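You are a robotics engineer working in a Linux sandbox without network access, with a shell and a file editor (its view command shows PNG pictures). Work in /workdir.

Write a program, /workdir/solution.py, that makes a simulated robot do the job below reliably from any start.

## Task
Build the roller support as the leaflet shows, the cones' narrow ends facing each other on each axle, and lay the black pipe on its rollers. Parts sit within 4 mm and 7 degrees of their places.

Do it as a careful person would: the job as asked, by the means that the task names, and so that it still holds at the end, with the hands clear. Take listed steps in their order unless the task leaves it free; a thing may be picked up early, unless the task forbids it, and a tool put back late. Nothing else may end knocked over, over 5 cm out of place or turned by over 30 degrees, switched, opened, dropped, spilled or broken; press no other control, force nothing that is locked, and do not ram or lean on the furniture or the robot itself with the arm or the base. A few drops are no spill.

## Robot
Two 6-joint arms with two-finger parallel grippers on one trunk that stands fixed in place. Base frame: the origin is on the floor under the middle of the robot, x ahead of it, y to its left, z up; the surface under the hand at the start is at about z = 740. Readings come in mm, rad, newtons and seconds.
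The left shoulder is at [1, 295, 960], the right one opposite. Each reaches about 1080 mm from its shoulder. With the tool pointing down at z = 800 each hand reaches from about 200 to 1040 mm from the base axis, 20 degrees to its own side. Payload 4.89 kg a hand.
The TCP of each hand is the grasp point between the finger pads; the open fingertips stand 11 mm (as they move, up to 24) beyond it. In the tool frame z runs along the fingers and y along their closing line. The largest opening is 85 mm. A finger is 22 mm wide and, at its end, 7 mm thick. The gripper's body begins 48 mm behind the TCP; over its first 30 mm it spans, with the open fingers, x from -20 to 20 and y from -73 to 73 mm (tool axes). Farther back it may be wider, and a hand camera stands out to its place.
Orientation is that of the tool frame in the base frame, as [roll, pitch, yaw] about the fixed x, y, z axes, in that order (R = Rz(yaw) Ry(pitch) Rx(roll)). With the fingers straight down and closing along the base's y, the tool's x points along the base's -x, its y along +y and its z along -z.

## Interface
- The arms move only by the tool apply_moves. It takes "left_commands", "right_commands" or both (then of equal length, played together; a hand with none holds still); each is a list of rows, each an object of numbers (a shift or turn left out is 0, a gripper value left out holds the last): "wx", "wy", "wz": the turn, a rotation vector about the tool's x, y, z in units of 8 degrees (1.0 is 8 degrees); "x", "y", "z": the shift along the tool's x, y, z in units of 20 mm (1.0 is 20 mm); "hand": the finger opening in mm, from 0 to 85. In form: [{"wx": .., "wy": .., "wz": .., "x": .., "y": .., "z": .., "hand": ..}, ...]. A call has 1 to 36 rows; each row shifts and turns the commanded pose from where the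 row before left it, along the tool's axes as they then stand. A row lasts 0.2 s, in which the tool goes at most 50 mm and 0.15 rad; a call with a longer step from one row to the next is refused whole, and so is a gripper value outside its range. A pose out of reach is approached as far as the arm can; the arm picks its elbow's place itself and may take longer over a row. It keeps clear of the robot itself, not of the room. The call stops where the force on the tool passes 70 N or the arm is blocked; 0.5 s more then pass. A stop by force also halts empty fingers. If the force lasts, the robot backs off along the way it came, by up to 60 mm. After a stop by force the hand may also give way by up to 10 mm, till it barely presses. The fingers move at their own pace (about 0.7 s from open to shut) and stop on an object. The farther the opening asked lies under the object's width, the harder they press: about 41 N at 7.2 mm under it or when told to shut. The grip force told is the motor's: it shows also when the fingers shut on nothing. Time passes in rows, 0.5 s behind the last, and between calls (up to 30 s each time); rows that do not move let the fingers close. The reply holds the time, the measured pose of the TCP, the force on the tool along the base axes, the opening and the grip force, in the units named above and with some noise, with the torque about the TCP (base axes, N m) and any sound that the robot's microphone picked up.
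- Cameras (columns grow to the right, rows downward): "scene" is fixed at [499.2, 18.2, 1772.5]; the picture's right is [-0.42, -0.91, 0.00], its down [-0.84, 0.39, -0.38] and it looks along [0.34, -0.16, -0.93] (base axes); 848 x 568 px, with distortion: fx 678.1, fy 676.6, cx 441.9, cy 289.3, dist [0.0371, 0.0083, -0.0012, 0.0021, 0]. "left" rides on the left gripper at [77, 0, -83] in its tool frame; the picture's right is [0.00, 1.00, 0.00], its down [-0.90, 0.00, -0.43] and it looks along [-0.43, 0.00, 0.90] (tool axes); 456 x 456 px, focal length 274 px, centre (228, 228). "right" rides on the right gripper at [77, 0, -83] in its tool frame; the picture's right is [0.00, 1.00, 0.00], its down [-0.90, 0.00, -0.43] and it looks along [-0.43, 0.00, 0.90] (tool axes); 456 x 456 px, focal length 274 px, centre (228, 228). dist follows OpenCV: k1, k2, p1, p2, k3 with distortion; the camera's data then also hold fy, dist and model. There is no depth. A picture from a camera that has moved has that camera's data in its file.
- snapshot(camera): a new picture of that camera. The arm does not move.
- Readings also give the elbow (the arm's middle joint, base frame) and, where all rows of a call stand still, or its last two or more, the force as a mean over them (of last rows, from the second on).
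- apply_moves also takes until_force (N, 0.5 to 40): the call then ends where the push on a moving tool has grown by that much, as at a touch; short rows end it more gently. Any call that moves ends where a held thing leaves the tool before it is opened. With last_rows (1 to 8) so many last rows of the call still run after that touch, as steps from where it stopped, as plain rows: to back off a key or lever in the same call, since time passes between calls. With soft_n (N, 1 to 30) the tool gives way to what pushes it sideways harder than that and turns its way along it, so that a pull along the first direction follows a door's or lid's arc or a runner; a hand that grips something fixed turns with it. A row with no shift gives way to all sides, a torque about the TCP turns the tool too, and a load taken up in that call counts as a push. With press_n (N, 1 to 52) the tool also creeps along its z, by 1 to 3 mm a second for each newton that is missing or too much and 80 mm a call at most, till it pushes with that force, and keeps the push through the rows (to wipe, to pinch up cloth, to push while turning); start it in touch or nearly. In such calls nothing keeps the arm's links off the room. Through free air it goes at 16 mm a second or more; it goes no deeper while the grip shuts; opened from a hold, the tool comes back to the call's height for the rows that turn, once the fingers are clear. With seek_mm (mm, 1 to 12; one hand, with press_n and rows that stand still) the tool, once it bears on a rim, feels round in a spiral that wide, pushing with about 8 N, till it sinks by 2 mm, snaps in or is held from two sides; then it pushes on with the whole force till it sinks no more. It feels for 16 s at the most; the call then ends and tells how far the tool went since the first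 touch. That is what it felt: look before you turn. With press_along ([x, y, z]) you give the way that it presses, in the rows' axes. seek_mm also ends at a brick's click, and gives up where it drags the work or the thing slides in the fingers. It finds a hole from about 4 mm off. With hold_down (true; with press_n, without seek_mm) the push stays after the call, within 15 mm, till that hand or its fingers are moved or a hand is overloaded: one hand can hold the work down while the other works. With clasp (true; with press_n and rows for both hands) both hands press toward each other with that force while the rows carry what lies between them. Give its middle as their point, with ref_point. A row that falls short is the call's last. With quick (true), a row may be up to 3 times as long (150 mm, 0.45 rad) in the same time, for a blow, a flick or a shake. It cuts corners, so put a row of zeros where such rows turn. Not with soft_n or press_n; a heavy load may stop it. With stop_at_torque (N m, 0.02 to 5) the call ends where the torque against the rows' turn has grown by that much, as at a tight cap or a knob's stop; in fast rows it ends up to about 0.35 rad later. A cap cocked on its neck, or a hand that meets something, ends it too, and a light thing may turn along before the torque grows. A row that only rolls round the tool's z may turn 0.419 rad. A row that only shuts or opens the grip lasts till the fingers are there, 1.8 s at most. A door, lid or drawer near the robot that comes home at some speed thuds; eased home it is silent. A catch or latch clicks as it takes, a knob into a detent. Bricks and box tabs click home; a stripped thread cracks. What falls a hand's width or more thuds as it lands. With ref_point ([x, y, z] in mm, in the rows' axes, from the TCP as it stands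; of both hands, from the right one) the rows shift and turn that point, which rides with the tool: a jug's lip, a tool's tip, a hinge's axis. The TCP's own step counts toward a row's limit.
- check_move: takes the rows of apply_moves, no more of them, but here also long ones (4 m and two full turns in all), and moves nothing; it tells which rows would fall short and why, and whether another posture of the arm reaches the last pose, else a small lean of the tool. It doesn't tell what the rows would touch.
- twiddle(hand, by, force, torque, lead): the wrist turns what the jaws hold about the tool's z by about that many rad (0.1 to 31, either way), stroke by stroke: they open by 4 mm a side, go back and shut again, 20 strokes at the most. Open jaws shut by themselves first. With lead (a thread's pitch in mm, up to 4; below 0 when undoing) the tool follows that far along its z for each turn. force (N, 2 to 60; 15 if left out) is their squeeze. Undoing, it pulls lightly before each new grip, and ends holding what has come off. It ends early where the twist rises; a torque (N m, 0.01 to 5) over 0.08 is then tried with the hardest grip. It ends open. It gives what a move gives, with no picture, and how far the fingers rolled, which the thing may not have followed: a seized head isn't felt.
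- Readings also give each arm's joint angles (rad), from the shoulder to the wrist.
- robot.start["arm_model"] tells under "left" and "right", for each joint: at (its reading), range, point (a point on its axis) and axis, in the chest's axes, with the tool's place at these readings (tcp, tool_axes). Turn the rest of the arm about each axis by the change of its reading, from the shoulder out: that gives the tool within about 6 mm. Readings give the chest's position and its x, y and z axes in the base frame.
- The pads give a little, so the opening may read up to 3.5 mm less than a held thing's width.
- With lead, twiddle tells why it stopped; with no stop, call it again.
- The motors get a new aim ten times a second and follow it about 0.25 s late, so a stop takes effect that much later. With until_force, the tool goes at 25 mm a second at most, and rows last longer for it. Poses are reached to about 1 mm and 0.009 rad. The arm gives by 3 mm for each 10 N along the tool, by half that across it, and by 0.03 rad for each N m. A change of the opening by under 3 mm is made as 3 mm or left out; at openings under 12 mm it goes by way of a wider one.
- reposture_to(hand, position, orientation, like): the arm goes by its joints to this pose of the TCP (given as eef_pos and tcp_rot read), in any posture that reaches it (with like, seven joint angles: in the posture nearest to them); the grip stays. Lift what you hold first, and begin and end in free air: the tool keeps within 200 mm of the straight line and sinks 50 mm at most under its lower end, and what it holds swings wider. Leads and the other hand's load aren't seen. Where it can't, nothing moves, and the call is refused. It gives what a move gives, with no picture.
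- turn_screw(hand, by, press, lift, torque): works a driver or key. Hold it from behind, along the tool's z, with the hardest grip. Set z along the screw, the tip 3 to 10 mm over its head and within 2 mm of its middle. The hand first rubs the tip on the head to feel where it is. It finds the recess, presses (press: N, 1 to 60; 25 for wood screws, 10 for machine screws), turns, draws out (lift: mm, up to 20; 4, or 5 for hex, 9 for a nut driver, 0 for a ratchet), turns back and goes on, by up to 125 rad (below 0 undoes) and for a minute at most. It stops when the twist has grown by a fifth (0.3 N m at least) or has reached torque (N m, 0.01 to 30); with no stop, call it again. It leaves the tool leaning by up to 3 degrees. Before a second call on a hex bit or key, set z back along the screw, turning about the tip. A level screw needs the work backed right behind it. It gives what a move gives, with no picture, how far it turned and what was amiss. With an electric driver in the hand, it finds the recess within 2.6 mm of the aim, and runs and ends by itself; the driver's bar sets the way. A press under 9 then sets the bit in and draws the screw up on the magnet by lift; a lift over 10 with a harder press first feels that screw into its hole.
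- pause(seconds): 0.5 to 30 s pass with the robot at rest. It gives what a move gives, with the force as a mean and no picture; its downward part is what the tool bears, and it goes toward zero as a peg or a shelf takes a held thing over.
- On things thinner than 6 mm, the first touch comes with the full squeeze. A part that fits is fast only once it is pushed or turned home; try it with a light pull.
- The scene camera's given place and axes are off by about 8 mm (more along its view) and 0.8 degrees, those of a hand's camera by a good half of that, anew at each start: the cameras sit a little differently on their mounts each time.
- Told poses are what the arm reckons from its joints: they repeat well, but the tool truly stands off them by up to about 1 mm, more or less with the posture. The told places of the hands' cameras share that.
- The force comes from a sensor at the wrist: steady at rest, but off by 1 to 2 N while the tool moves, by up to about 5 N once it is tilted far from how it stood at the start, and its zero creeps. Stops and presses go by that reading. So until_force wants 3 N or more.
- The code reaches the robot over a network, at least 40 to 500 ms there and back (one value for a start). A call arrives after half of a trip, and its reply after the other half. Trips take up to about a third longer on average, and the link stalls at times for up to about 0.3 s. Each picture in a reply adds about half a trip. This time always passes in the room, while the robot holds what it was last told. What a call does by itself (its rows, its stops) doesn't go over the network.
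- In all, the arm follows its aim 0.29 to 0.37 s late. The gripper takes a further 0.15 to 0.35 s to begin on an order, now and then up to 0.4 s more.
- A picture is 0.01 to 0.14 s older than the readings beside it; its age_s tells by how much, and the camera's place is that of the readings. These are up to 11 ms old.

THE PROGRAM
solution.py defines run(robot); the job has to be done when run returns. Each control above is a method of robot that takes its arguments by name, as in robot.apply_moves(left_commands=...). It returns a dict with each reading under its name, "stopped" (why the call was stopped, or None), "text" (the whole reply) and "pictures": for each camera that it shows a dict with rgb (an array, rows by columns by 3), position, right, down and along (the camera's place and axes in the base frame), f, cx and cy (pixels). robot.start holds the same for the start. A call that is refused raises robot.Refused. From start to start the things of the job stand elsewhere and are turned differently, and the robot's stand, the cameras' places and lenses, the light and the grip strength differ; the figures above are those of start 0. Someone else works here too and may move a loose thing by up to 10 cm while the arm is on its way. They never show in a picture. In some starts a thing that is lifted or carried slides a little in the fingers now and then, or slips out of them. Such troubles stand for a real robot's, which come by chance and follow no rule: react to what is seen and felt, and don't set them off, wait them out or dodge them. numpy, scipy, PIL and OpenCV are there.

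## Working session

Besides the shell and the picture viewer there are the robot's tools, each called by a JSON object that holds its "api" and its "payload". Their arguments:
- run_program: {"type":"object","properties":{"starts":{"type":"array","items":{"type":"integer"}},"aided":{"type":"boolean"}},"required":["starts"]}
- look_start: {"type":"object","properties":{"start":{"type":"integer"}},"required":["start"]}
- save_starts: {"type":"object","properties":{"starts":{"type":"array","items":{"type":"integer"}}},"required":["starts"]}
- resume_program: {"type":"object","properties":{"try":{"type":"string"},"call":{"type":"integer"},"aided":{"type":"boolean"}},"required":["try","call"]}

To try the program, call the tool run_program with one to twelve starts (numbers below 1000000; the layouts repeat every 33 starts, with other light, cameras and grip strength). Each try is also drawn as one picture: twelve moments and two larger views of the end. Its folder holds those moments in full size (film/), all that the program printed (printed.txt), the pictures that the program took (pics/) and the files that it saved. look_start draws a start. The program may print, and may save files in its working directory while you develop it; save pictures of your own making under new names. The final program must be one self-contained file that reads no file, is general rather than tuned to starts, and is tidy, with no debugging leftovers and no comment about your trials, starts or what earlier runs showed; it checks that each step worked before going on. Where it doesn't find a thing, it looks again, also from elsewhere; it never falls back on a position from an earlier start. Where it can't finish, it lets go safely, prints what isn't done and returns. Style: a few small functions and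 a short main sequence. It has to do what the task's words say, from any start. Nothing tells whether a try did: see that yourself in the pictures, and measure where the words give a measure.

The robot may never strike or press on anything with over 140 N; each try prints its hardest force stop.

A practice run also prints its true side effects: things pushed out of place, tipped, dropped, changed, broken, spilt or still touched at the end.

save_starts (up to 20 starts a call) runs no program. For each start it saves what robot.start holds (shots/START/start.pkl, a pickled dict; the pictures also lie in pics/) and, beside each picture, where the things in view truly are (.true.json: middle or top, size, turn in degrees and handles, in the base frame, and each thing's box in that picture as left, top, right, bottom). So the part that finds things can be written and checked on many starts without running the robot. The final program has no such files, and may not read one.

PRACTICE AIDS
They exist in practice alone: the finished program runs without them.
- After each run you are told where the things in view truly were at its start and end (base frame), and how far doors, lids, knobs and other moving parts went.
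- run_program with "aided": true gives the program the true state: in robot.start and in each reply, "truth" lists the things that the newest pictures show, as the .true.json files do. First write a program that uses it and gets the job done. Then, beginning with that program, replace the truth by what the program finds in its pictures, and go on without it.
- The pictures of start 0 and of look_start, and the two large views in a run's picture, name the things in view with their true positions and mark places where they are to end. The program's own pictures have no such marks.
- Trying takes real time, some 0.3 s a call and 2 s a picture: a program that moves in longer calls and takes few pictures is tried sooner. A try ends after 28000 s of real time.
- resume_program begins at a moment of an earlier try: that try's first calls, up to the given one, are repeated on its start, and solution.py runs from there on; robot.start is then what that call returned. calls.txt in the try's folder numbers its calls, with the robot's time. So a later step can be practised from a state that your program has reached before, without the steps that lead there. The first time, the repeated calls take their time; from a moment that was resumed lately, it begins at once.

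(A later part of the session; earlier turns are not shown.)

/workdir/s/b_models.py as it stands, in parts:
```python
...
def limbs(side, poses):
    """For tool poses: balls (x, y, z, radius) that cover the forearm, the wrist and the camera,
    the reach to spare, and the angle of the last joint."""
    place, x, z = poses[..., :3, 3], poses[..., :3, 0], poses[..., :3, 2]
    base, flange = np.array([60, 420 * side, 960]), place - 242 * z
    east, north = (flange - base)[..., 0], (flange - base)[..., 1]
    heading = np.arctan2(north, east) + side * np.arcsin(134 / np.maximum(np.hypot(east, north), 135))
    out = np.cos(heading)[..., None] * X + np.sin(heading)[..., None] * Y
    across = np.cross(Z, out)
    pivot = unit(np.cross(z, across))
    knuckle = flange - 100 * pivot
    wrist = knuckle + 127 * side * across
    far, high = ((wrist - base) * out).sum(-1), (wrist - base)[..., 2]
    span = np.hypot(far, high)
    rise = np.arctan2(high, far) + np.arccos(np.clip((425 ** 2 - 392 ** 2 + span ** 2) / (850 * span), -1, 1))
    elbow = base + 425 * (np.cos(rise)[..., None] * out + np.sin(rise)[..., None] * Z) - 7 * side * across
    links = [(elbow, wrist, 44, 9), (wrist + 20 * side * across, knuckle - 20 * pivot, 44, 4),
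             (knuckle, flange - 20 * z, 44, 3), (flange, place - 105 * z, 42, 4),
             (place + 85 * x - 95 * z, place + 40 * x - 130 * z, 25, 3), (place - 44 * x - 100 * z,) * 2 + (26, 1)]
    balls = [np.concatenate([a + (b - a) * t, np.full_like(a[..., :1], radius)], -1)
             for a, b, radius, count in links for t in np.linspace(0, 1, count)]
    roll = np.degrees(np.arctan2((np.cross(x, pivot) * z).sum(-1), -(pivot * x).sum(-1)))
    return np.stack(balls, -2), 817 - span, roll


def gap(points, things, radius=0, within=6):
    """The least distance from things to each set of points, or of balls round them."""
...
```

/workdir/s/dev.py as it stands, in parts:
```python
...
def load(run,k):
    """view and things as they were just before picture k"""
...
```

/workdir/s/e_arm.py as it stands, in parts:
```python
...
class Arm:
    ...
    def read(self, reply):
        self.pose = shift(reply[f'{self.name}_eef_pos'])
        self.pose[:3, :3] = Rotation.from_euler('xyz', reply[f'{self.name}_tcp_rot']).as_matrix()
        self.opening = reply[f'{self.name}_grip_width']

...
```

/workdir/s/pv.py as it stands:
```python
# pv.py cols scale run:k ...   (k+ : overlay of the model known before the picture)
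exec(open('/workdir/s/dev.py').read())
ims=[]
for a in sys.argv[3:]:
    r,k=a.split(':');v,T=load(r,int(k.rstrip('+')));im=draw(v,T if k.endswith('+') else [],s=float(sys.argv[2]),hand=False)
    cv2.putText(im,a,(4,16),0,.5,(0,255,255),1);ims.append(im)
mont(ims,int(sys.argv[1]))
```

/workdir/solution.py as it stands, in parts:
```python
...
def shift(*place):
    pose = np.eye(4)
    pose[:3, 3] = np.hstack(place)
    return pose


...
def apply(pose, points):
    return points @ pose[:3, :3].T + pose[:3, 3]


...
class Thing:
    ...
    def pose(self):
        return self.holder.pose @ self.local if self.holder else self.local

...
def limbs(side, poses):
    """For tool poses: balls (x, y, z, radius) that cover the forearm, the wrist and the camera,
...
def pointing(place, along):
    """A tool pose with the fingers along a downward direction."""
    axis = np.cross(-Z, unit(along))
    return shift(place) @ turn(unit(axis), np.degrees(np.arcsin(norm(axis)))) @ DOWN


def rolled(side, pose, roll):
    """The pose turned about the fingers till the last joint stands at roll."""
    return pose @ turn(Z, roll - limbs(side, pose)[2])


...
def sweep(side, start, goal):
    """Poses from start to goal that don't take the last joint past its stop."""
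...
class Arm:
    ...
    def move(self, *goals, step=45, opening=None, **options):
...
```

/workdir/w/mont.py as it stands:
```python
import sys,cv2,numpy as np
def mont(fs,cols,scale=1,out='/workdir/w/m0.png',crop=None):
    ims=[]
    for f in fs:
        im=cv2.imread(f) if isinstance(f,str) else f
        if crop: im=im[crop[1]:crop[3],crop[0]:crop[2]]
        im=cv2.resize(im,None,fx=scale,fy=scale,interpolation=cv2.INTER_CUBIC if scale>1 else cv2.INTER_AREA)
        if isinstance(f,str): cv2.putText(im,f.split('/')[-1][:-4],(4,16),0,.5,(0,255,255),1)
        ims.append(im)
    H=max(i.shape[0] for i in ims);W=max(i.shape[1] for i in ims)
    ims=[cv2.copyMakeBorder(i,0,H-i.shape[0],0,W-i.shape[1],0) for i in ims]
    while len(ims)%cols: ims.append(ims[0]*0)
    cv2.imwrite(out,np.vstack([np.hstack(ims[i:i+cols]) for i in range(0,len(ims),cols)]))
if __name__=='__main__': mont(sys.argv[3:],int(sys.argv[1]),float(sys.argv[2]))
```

View /workdir/w/m0.png

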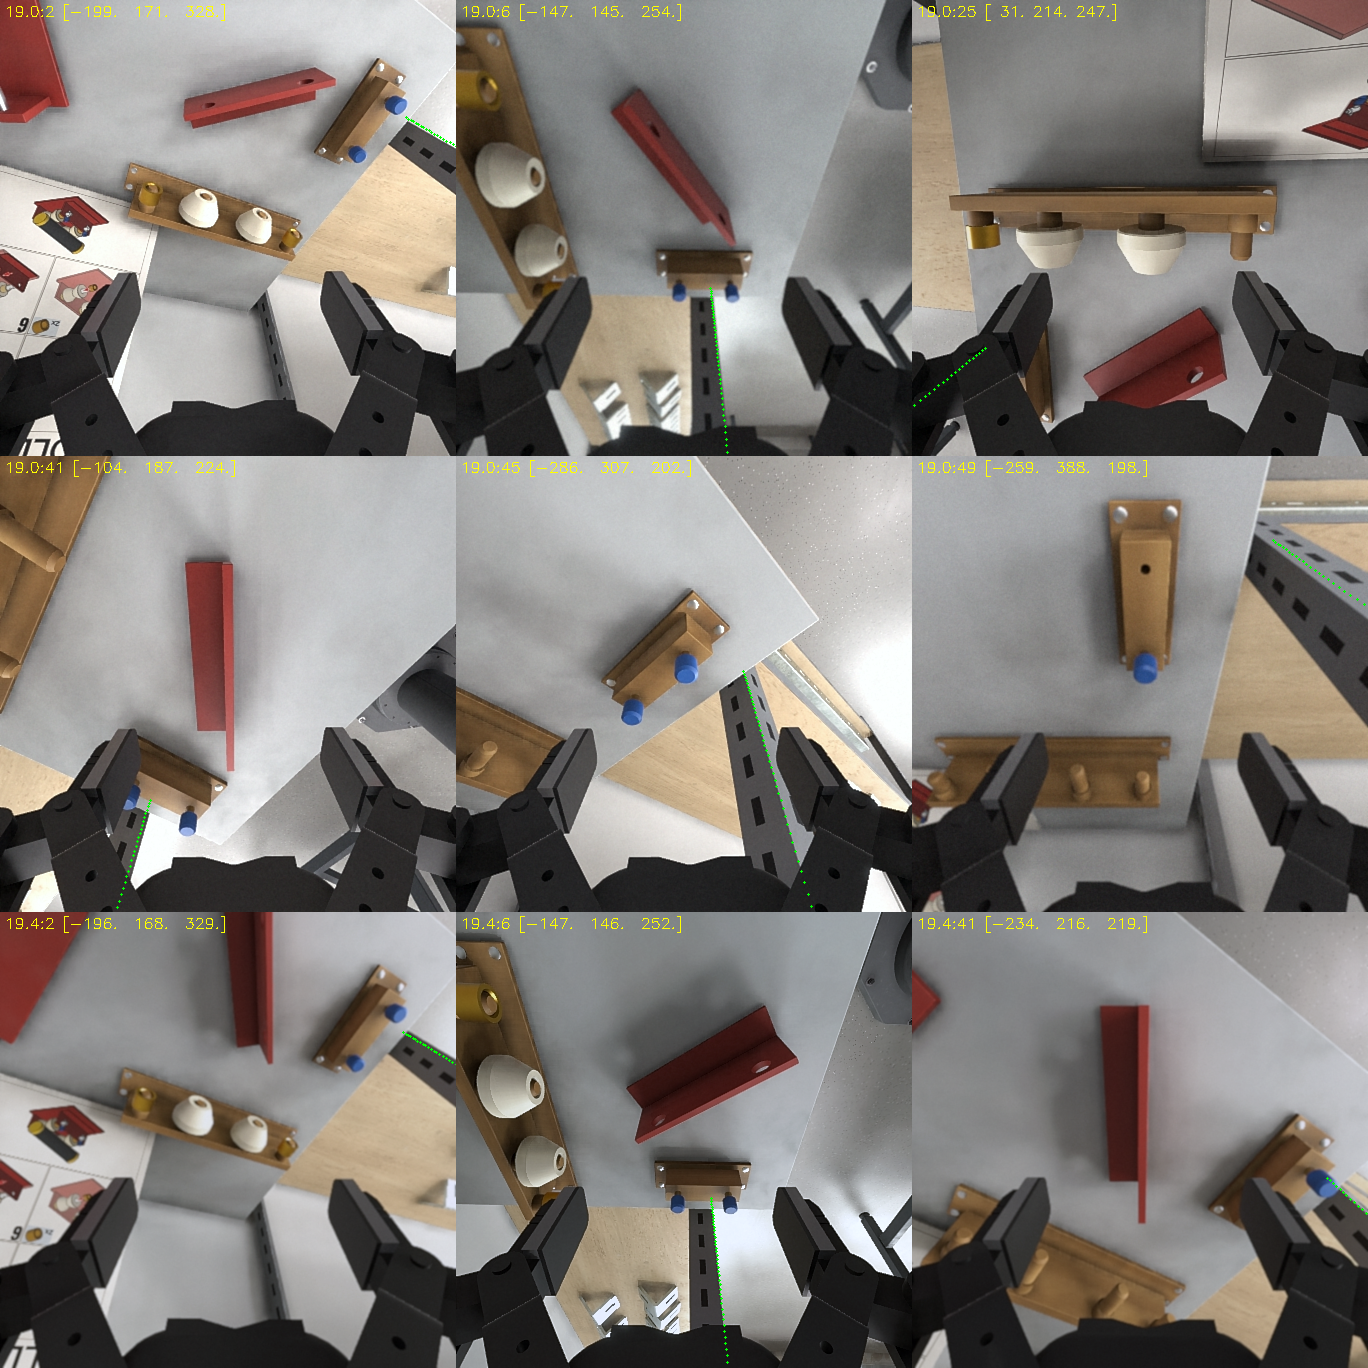

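```bash
cd /workdir/s; cat a_*.py b_*.py c_*.py d_*.py e_*.py > ../solution.py; cat >> ../solution.py <<'E'

def run(robot):
    np.set_printoptions(precision=0, suppress=True)
    arm = Arm(robot, 'left')
    tool = np.array([[-0.9654, 0.0032, 0.2608, 924.9646], [0.1331, 0.866, 0.482, 188.7611], [-0.2243, 0.5, -0.8365, 809.1751], [0.0, 0.0, 0.0, 1.0]])
    tool[:3,:3] = Rotation.from_matrix(tool[:3,:3]).as_matrix()
    f = robot.apply_moves; last = {}
    class R:
        def apply_moves(s, **k):
            r = f(**k); last['r'] = r; return r
    arm.robot = R()
    for dx, dz in ((0, 40), (0, 100), (-60, 60), (-130, 60), (30, 60)):
        arm.move(shift(dx, -30, dz) @ tool, step=20)
        for dy in range(-20, 70, 5):
            arm.move(shift(dx, dy, dz) @ tool, step=3)
            t = last['r']['text']
            if 'leant' in t: break
        B = limbs(1, arm.pose)[0]
        print(dx, dz, dy, [l for l in t.split('\n') if 'leant' in l], 'elbow', B[0,:3], 'wrist', B[8,:3], 'cap', B[9,:3], 'miss', arm.pose[:3,3] - (shift(dx, dy, dz) @ tool)[:3,3])
        arm.move(shift(dx, -30, dz) @ tool, step=20)
E
```

```text
(no output)
```

{"api": "resume_program", "payload": {"try": "019_start2", "call": 153, "aided": true}}

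```text
start 2: the program ran to its end; ended at 495 s after 49 calls; force stops 0; side effects: none; picture: runs/021_start2/film.png
truly, at the start (base frame, mm): roller chair middle [791.0, -138.0, 774.0], turned 171.0 degrees; spacer sleeve middle [938.0, 197.0, 794.0], turned -90.0 degrees; cone roller middle [932.0, 135.0, 794.0], turned -90.0 degrees; cone roller middle [932.0, 55.0, 794.0], turned -90.0 degrees; spacer sleeve middle [937.0, -7.0, 794.0], turned -90.0 degrees; linch pin middle [740.0, 200.0, 774.0], turned -90.0 degrees; spacer sleeve middle [937.0, -373.0, 794.0], turned -90.0 degrees; cone roller middle [931.0, -435.0, 794.0], turned -90.0 degrees; cone roller middle [931.0, -515.0, 794.0], turned -90.0 degrees; spacer sleeve middle [937.0, -577.0, 794.0], turned -90.0 degrees; linch pin middle [800.0, 200.0, 774.0], turned -90.0 degrees; front cheek middle [780.0, 61.0, 769.0], turned -45.0 degrees; heating pipe middle [765.0, -460.0, 770.0], turned -180.0 degrees
truly, at the end (base frame, mm): roller chair middle [791.0, -138.0, 774.0], turned 171.0 degrees; spacer sleeve middle [938.0, 197.0, 794.0], turned -90.0 degrees; cone roller middle [839.0, -157.0, 794.0], turned -9.0 degrees; cone roller middle [740.0, -142.0, 794.0], turned -9.0 degrees; spacer sleeve middle [831.0, -210.0, 794.0], turned 171.0 degrees; linch pin middle [740.0, 200.0, 774.0], turned -90.0 degrees; spacer sleeve middle [732.0, -195.0, 794.0], turned 171.0 degrees; cone roller middle [735.0, -171.0, 794.0], turned 171.0 degrees; cone roller middle [834.0, -186.0, 794.0], turned 171.0 degrees; spacer sleeve middle [744.0, -118.0, 794.0], turned 171.0 degrees; linch pin middle [800.0, 200.0, 774.0], turned -90.0 degrees; front cheek middle [780.0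, 61.0, 769.0], turned -45.0 degrees; heating pipe middle [765.0, -460.0, 770.0], turned -180.0 degrees; leaflet middle [1092.0, -190.0, 873.0], turned -90.0 degrees
0 40 -5 ['the left forearm leant on something, up to 14 N'] elbow [ 432.  312. 1134.] wrist [ 799.  213. 1036.] cap [ 804.  232. 1036.] miss [-0. -2.  0.]
0 100 -5 ['the left forearm leant on something, up to 21 N'] elbow [ 425.  314. 1151.] wrist [ 799.  213. 1097.] cap [ 805.  232. 1097.] miss [ 0. -4. -0.]
-60 60 20 ['the left forearm leant on something, up to 7 N'] elbow [ 390.  327. 1211.] wrist [ 739.  237. 1056.] cap [ 744.  257. 1056.] miss [ 0. -2. -0.]
-130 60 65 [] elbow [ 343.  352. 1270.] wrist [ 663.  282. 1054.] cap [ 667.  302. 1054.] miss [0. 0. 0.]
30 60 -5 ['the left forearm leant on something, up to 11 N'] elbow [ 450.  311. 1089.] wrist [ 828.  213. 1055.] cap [ 833.  232. 1055.] miss [-0. -1. -1.]
```

```bash
cd /workdir/s; cat a_*.py b_*.py c_*.py d_*.py e_*.py > ../solution.py; cat >> ../solution.py <<'E'

def run(robot):
    np.set_printoptions(precision=0, suppress=True)
    arm = Arm(robot, 'left')
    f = robot.apply_moves; last = {}
    class R:
        def apply_moves(s, **k):
            r = f(**k); last['r'] = r; return r
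    arm.robot = R()
    arm.move(shift(-30, -60, 40) @ arm.aim, opening=0)
    for a, b, d in (((700, 220, 900), (775, 330, 900), (.7, 1, -.8)), ((640, 330, 900), (760, 330, 900), (1, 0, -.7))):
        arm.move(*sweep(1, arm.aim, rolled(1, pointing(np.array(a) - (40, 30, 0), d), 0)))
        p = rolled(1, pointing(a, d), 0); arm.move(p)
        arm.move(shift(np.subtract(b, a)) @ p, step=4, until_force=4)
        print(last['r']['stopped'], [l for l in last['r']['text'].split('\n') if 'leant' in l], 'tip', apply(arm.pose, np.array([0, 0, 24])))
        arm.move(p)
E
```

```text
(no output)
```

{"api": "resume_program", "payload": {"try": "019_start2", "call": 153, "aided": true}}

```text
start 2: the program ran to its end; ended at 447 s after 9 calls; force stops 0; side effects: none; picture: runs/022_start2/film.png
truly, at the start (base frame, mm): roller chair middle [791.0, -138.0, 774.0], turned 171.0 degrees; spacer sleeve middle [938.0, 197.0, 794.0], turned -90.0 degrees; cone roller middle [932.0, 135.0, 794.0], turned -90.0 degrees; cone roller middle [932.0, 55.0, 794.0], turned -90.0 degrees; spacer sleeve middle [937.0, -7.0, 794.0], turned -90.0 degrees; linch pin middle [740.0, 200.0, 774.0], turned -90.0 degrees; spacer sleeve middle [937.0, -373.0, 794.0], turned -90.0 degrees; cone roller middle [931.0, -435.0, 794.0], turned -90.0 degrees; cone roller middle [931.0, -515.0, 794.0], turned -90.0 degrees; spacer sleeve middle [937.0, -577.0, 794.0], turned -90.0 degrees; linch pin middle [800.0, 200.0, 774.0], turned -90.0 degrees; front cheek middle [780.0, 61.0, 769.0], turned -45.0 degrees; heating pipe middle [765.0, -460.0, 770.0], turned -180.0 degrees
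truly, at the end (base frame, mm): roller chair middle [791.0, -138.0, 774.0], turned 171.0 degrees; spacer sleeve middle [938.0, 197.0, 794.0], turned -90.0 degrees; cone roller middle [839.0, -157.0, 794.0], turned -9.0 degrees; cone roller middle [740.0, -142.0, 794.0], turned -9.0 degrees; spacer sleeve middle [831.0, -210.0, 794.0], turned 171.0 degrees; linch pin middle [740.0, 200.0, 774.0], turned -90.0 degrees; spacer sleeve middle [732.0, -195.0, 794.0], turned 171.0 degrees; cone roller middle [735.0, -171.0, 794.0], turned 171.0 degrees; cone roller middle [834.0, -186.0, 794.0], turned 171.0 degrees; spacer sleeve middle [744.0, -118.0, 794.0], turned 171.0 degrees; linch pin middle [800.0, 200.0, 774.0], turned -90.0 degrees; front cheek middle [780.0, 61.0, 769.0], turned -45.0 degrees; heating pipe middle [765.0, -460.0, 770.0], turned -180.0 degrees
stopped in row 20 (left hand): the force on the tool changed by as much as was asked; the commanded pose now lies on the row's line, as far along as the tool got [] tip [750. 295. 887.]
stopped in row 22 (left hand): the force on the tool changed by as much as was asked; the commanded pose now lies on the row's line, as far along as the tool got [] tip [740. 330. 886.]
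```

```bash
cd /workdir/s; grep -h "HELD" /workdir/runs/019_start[04]/log.txt | cut -c8-190; grep -h "slide" /workdir/runs/019_start0/log.txt | cut -c8-120 | tail -5
```

```text
c29   see p10 sleeve HELD 0.70[0 0 0 0 0 0]err[0.4 0.3 -0.2] tilt90/90 0.71[0 0 -0.1 0 0.1 0]err[0.5 0.3 -0.2] tilt90/90 -> 
c31   see p11 sleeve HELD 0.65[0 0 0 0 0 0]err[-0.1 -0.6 -0.3] tilt90/90 0.66[0.3 0 -0.2 0 1.2 0]err[0.2 -0.5 -0.5] tilt90/91 -> 
c46   see p14 sleeve HELD 0.67[0.2 0 0.2 0 0 0]err[-0.2 -0.1 0.1] tilt90/90 0.68[1.0 0 -0.1 0 -0.7 0]err[0.5 0.2 -0.2] tilt90/89 -> 
c48   see p15 sleeve HELD 0.67[0.1 0 0.1 0 0 0]err[0 -0.1 -0.4] tilt90/90 0.70[0.6 0 -0.3 0 0.9 0]err[0.5 0.1 -0.8] tilt90/91 -> 
c63   see p18 cone HELD 0.53[0 0 -0.1 0 0 0]err[-0.6 0.1 -0.1] tilt90/90 0.59[1.7 0 -2.3 0 2.8 0]err[1.0 0.7 -2.3] tilt90/93 -> 
c65   see p19 cone HELD 0.72[0 0 0 0 0 0]err[-0.2 -0.2 -0.1] tilt90/90 0.72[1.1 0 -1.5 0 1.0 0]err[0.8 0.2 -1.6] tilt90/91 -> 
c81   see p22 cone HELD 0.60[0 0 0 0 0 0]err[-0.1 -0.6 -0.2] tilt90/90 0.69[0 0 0 0 -4.4 0]err[-0.2 -0.6 -0.1] tilt90/86 -> 
c83   see p23 cone HELD 0.72[0.1 0 0 0 0 0]err[-0.2 0.2 -0.7] tilt90/90 0.72[0.2 0 0 0 -3.1 0]err[0 0.2 -0.8] tilt90/87 -> 
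c99   see p26 cone HELD 0.75[0 0 0 0 0 0]err[-0.4 -0.3 0.4] tilt91/90 0.76[-1.1 0 -1.7 0 -1.5 0]err[0.6 -0.1 -1.3] tilt91/88 -> 
c101   see p27 cone HELD 0.78[0 0 0 0 0 0]err[-0.1 -0.4 -0.6] tilt90/90 0.79[-0.6 0 -0.8 0 -1.4 0]err[0.4 -0.2 -1.4] tilt90/89 -> 
c118   see p30 cone HELD 0.32[0 0 0 0 0 0]err[0.3 -0.5 0] tilt90/90 0.47[0.5 0 -1.5 0 1.1 0]err[0 -1.1 -1.3] tilt90/91 -> 
c120   see p31 cone HELD 0.29[0 0 0 0 0 0]err[0.6 0.1 -0.1] tilt90/90 0.40[1.1 0 -1.9 0 -1.4 0]err[-0.2 -0.8 -1.9] tilt90/89 -> 
c137   see p34 sleeve HELD 0.88[0 0 -0.1 0 0 0]err[0.2 0.1 0.1] tilt90/90 0.88[1.4 0 -1.2 0 0.7 0]err[1.5 0.6 -1.1] tilt90/91 -> 
c139   see p35 sleeve HELD 0.86[-0.1 0 -0.2 0 0 0]err[-0.4 -0.3 -0.6] tilt90/90 0.84[0.3 0 -0.8 0 -0.1 0]err[0 -0.2 -1.2] tilt90/90 -> 
c156   see p38 sleeve HELD 0.40[0 0 0 0 0 0]err[0.9 0.2 -0.5] tilt90/90 0.42[1.4 0 -1.0 0 -1.1 0]err[2.2 0.6 -1.4] tilt90/89 -> 
c158   see p39 sleeve HELD 0.58[0 0 0 0 0 0]err[0.8 -0.3 -0.1] tilt90/90 0.59[0.9 0 -0.5 0 0.2 0]err[1.6 -0.1 -0.7] tilt90/90 -> 
c174   see p42 cheek HELD 0.82[0 0 0 0 0 0]err[0.1 1.1 -0.7] tilt0/0 0.88[-2.0 0 -1.4 0 -0.7 0]err[0.8 -0.6 -2.1] tilt0/1 -> 
c176   see p43 cheek HELD 0.80[0 0 0 0 0 0]err[0.5 1.4 -0.8] tilt0/0 0.81[0 0 -0.1 0 -0.4 0]err[0.4 1.5 -0.9] tilt0/0 -> 
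c192   see p46 pin HELD 0.51[0.1 0 0 0 0 0]err[0.5 0 -0.4] tilt180/180 0.63[3.1 0 -2.4 0 -5.3 0]err[2.7 0.9 -3.5] tilt180/174 -> 
c194   see p47 pin HELD 0.42[0 0 0 0 0 0]err[-0.2 0.3 -0.4] tilt180/180 0.54[2.9 0 -3.5 0 -1.4 0]err[3.1 1.6 -3.3] tilt180/178 -> 
c211   see p50 pin HELD 0.21[0 0 0 0 0 0]err[1.0 -0.1 -0.6] tilt180/180 0.35[-2.0 0 -0.3 0 1.0 0]err[1.3 0 1.4] tilt180/179 -> 
c213   see p51 pin HELD 0.29[0 0 0 0 0 0]err[1.5 0.2 -0.9] tilt180/180 0.46[0.7 0 -2.9 0 0.9 0]err[4.2 1.3 -1.6] tilt180/179 -> 
c229   see p54 pipe HELD 0.49[0.2 0 0 0 0 0]err[0.5 -0.5 -0.7] tilt90/90 0.48[0.4 0 0 0 -0.1 0]err[0.6 -0.7 -0.6] tilt90/90 -> 
c231   see p55 pipe HELD 0.57[-0.3 0 0 0 -0.1 0]err[0.7 -0.4 -0.1] tilt90/90 0.52[-0.4 0 0.1 0 -0.3 0]err[0.7 -0.3 -0.1] tilt90/90 -> 
c30   see p10 sleeve HELD 0.61[-0.1 0 -0.1 0 0 0]err[-0.4 -0.6 0.2] tilt90/90 0.73[1.1 0 -2.0 0 -1.9 0]err[-0.9 -1.8 -1.7] tilt90/88 -> 
c32   see p11 sleeve HELD 0.68[-0.1 0 -0.1 0 0 0]err[0.2 0 0] tilt90/90 0.74[0.8 0 -1.4 0 1.5 0]err[-0.1 -0.9 -1.3] tilt90/91 -> 
c47   see p14 sleeve HELD 0.64[-0.1 0 -0.1 0 0 0]err[-0.2 -0.1 -0.4] tilt90/90 0.68[0.6 0 -1.0 0 2.3 0]err[-0.4 -0.8 -1.2] tilt90/92 -> 
c49   see p15 sleeve HELD 0.70[-0.1 0 -0.1 0 0 0]err[-0.3 -0.9 -0.9] tilt90/90 0.71[0.2 0 -0.6 0 -1.0 0]err[-0.4 -1.2 -1.3] tilt90/89 -> 
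c65   see p18 cone HELD 0.60[0 0 0 0 0 0]err[-0.1 0.3 0] tilt90/90 0.62[-0.1 0 0.1 0 -2.2 0]err[-0.1 0.4 0.2] tilt90/88 -> 
c67   see p19 cone HELD 0.71[-0.1 0 -0.2 0 0 0]err[0.2 0.1 -0.7] tilt90/90 0.71[0.3 0 -0.9 0 0.1 0]err[0 -0.3 -1.4] tilt90/90 -> 
c83   see p22 cone HELD 0.44[0 0 0 0 0 0]err[0.2 0.6 -0.2] tilt91/90 0.62[1.0 0 -1.5 0 2.3 0]err[-0.2 -0.3 -1.7] tilt91/92 -> 
c85   see p23 cone HELD 0.69[0 0 -0.1 0 0 0]err[-0.4 -0.2 -0.1] tilt91/90 0.69[0.5 0 -0.6 0 0.7 0]err[-0.6 -0.6 -0.6] tilt91/91 -> 
c102   see p26 cone HELD 0.31[0 0 0 0 0 0]err[-0.1 0.8 0.1] tilt90/90 0.39[-1.4 0 0.5 0 -6.9 0]err[-0.7 -0.4 0.6] tilt90/83 -> 
c104   see p27 cone HELD 0.16[0 0 0 0 0 0]err[-0.5 0.9 0.1] tilt90/90 0.35[-2.3 0 0.4 0 -2.7 0]err[-1.4 -1.2 0.5] tilt90/87 -> 
c120   see p30 cone HELD 0.23[0 0 0 0 0 0]err[0.3 0.4 -0.4] tilt90/90 0.34[1.7 0 -2.3 0 4.6 0]err[1.8 1.7 -2.6] tilt90/95 -> 
c122   see p31 cone HELD 0.09[0 0 0 0 0 0]err[-0.1 0.2 0.1] tilt90/90 0.26[3.3 0 -3.0 0 0 0]err[2.2 2.8 -2.6] tilt90/90 -> 
c139   see p34 sleeve HELD 0.38[0 0 0 0 0 0]err[0.3 -0.4 0.7] tilt86/90 0.82[2.7 0 -3.3 0 2.4 0]err[-0.7 -3.0 -2.5] tilt86/92 -> 
c141   see p35 sleeve HELD 0.49[-0.1 0 -0.1 0 0 0]err[0.3 -0.4 0.8] tilt86/90 0.80[-0.1 0 -0.9 0 0.7 0]err[0.3 -0.4 -0.1] tilt86/91 -> 
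c158   see p38 sleeve HELD 0.11[0 0 0 0 0 0]err[-0.5 -1.3 0.3] tilt90/90 0.57[-2.1 0 -0.9 0 -0.3 0]err[0.6 0.5 -0.6] tilt90/90 -> 
c160   see p39 sleeve HELD 0.14[0 0 0 0 0 0]err[-0.5 -1.4 0.1] tilt90/90 0.46[-1.2 0 -1.8 0 1.9 0]err[0.6 -0.5 -1.5] tilt90/92 -> 
c176   see p42 cheek HELD 0.87[0 0 0 0 0.1 0]err[-1.1 -0.2 -0.2] tilt0/0 0.87[-0.9 0 -2.2 0 -0.9 0]err[-1.7 0 -2.4] tilt0/1 -> 
c178   see p43 cheek HELD 0.76[0 0 0 0 0 0]err[-1.2 -0.1 -0.4] tilt0/0 0.77[-0.1 0 -1.7 0 -1.1 0]err[-1.1 -0.2 -2.1] tilt0/1 -> 
c194   see p46 pin HELD 0.44[0 0 0 0 0 0]err[0.2 -0.9 0.2] tilt180/180 0.44[0.5 0 -0.4 0 -1.7 0]err[0 -1.2 -0.4] tilt180/178 -> 
c196   see p47 pin HELD 0.38[0 0 0 0 0 0]err[-0.2 -0.1 -0.1] tilt180/180 0.56[3.3 0 -3.3 0 -2.6 0]err[-1.3 -3.2 -3.4] tilt180/177 -> 
c212   see p50 pin HELD 0.31[0 0 0 0 0 0]err[0.2 -0.3 2.7] tilt180/180 0.68[5.5 0 -2.9 0 -1.0 0]err[0.7 -3.2 -2.7] tilt180/179 -> 
c214   see p51 pin HELD 0.29[0 0 0 0 0 0]err[-0.2 0.6 2.9] tilt180/180 0.69[5.2 0 -2.6 0 -2.9 0]err[0.3 -1.9 -2.2] tilt180/177 -> 
c229   see p54 pipe HELD 0.62[0 0 0 0 0 0]err[0.4 -0.6 -0.6] tilt90/90 0.89[1.0 0 1.7 0 -1.5 0]err[1.3 -0.9 1.1] tilt90/89 -> 
c231   see p55 pipe HELD 0.65[0 0 0 0 0 0]err[0.6 0.3 -0.4] tilt90/90 0.92[0.7 0 0.3 0 -0.4 0]err[1.2 0.1 0] tilt90/90 -> 
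c161   slide True F [-2.4, 1.1, -0.6] off [0.8 0.8 0.5] axis [1.0 0 0]
c179   slide True F [-1.6, -0.7, 0.3] off [0.6 0.5 -1.1] axis [1.0 0 0]
c197   slide True F [0.6, -0.2, 1.6] off [-0.2 0.1 0.3] axis [1.0 0 0]
c216   slide True F [0.2, 1.4, 1.0] off [-0.1 0.9 -0.7] axis [1.0 0 0]
c233   slide True F [-0.8, -0.2, -2.5] off [-0.1 0 -0.6] axis [-1.0 0 0]
```

```bash
cd /workdir/s; python3 pv.py 4 .75 19.0:10+ 19.0:18+ 19.0:26+ 19.0:34+ 19.0:42+ 19.0:43+ 19.0:46+ 19.0:47+ 19.0:54+ 19.4:46+ 19.4:51+ 19.4:55+; python3 - <<'E'
exec(open('/workdir/s/dev.py').read())
for k in (41,42,43,53,54,18,45,46):
    v,T=load('19.0',k);print(k,[t.kind for t in T if t.holder in v.arms.values()],v.d['left_force'],v.d['right_force'])
E
```

```text
41 [] [-0.1, -0.4, -0.5] [-0.4, -0.9, 0.2]
42 ['cheek'] [-0.2, -0.5, -0.3] [-0.1, -0.3, -1.9]
43 ['cheek'] [-0.1, -0.4, -0.5] [-0.4, -0.7, -1.0]
53 [] [-0.6, -0.3, -0.5] [0.2, -0.4, -0.4]
54 ['pipe'] [-0.6, -0.3, -0.4] [-0.4, -1.0, -4.4]
18 ['cone'] [-0.2, -0.3, -0.4] [0.6, -0.1, -0.3]
45 [] [-0.2, 0.0, -0.4] [-1.4, -1.1, 0.0]
46 ['pin'] [-0.1, -0.3, -0.5] [-0.2, -0.5, -0.2]
```

View /workdir/w/m0.png

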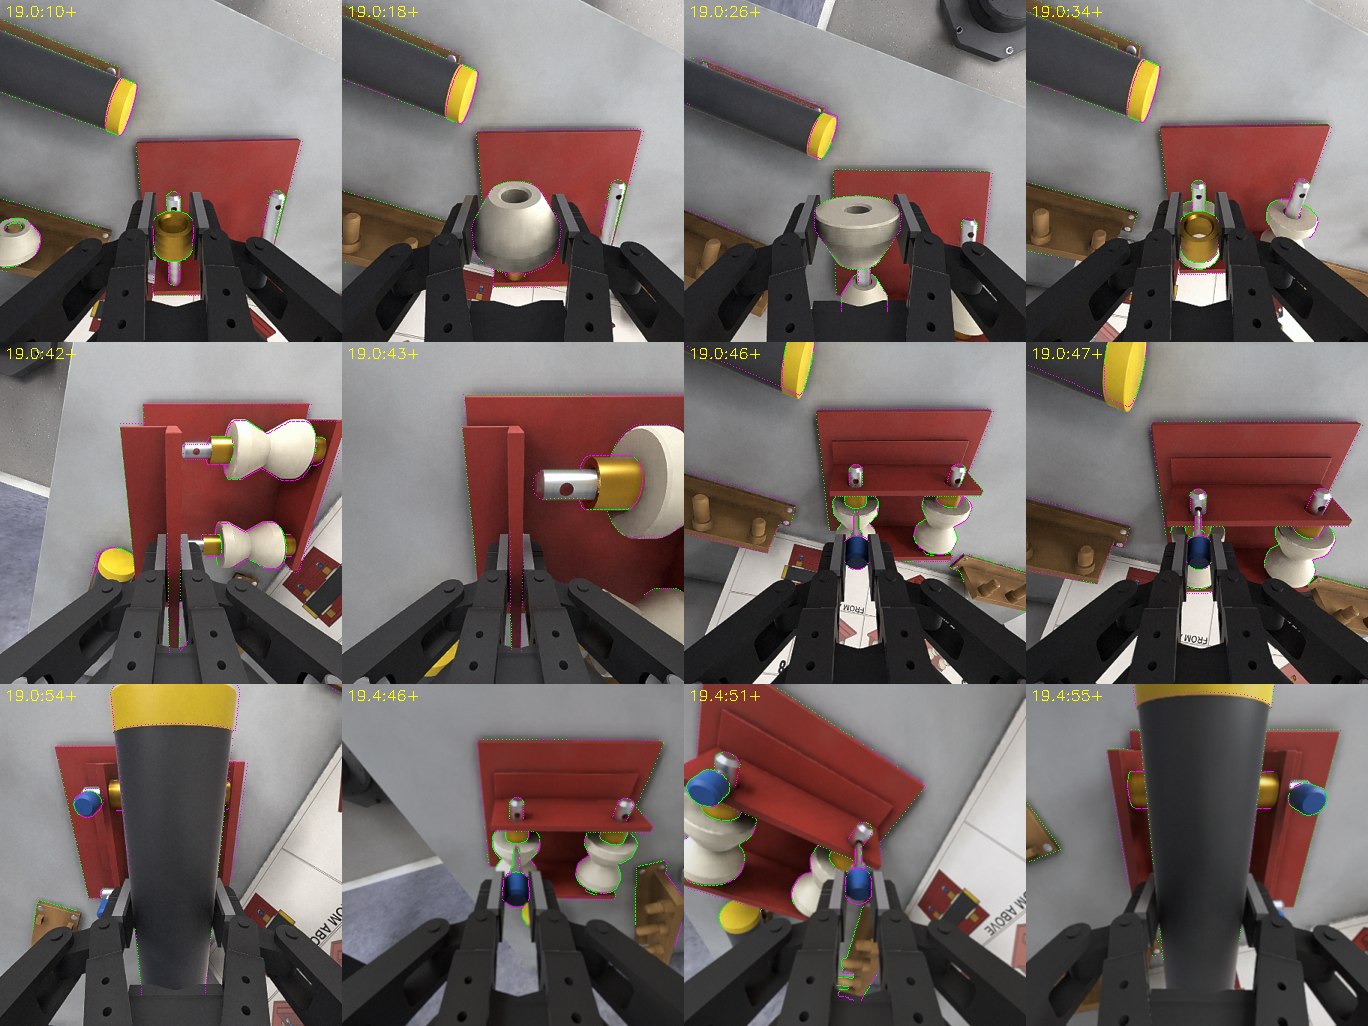

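```bash
cd /workdir/s; mkdir -p old; cp [a-f]_*.py wrap.py old/; python3 - <<'E'
import re
s=open('b_models.py').read()
s=s.replace("""    links = [(elbow, wrist, 44, 9), (wrist + 20 * side * across, knuckle - 20 * pivot, 44, 4),
""","""    links = [(elbow + 24 * side * across, wrist + 24 * side * across, 50, 11), (wrist, knuckle - 20 * pivot, 44, 4),
""")
open('b_models.py','w').write(s)
E
python3 - <<'E'
exec(open('/workdir/s/dev.py').read())
v,T=load('19.2',38);room=T[1]
tool = np.array([[-0.9654, 0.0032, 0.2608, 924.9646], [0.1331, 0.866, 0.482, 188.7611], [-0.2243, 0.5, -0.8365, 809.1751], [0.0, 0.0, 0.0, 1.0]])
for d,m in (((0,-5,40),-2),((0,-5,100),-4),((-60,20,60),-2),((-130,65,60),0),((30,-5,60),-1),((0,0,0),-6.4)):
    B=limbs(1,shift(d)@tool)[0];print(d,m,gap(B[None,:,:3],[room],B[None,:,3],60))
E
```

```text
(0, -5, 40) -2 [-1.92]
(0, -5, 100) -4 [-2.35]
(-60, 20, 60) -2 [-6.74]
(-130, 65, 60) 0 [30.04]
(30, -5, 60) -1 [-3.26]
(0, 0, 0) -6.4 [-5.78]
```

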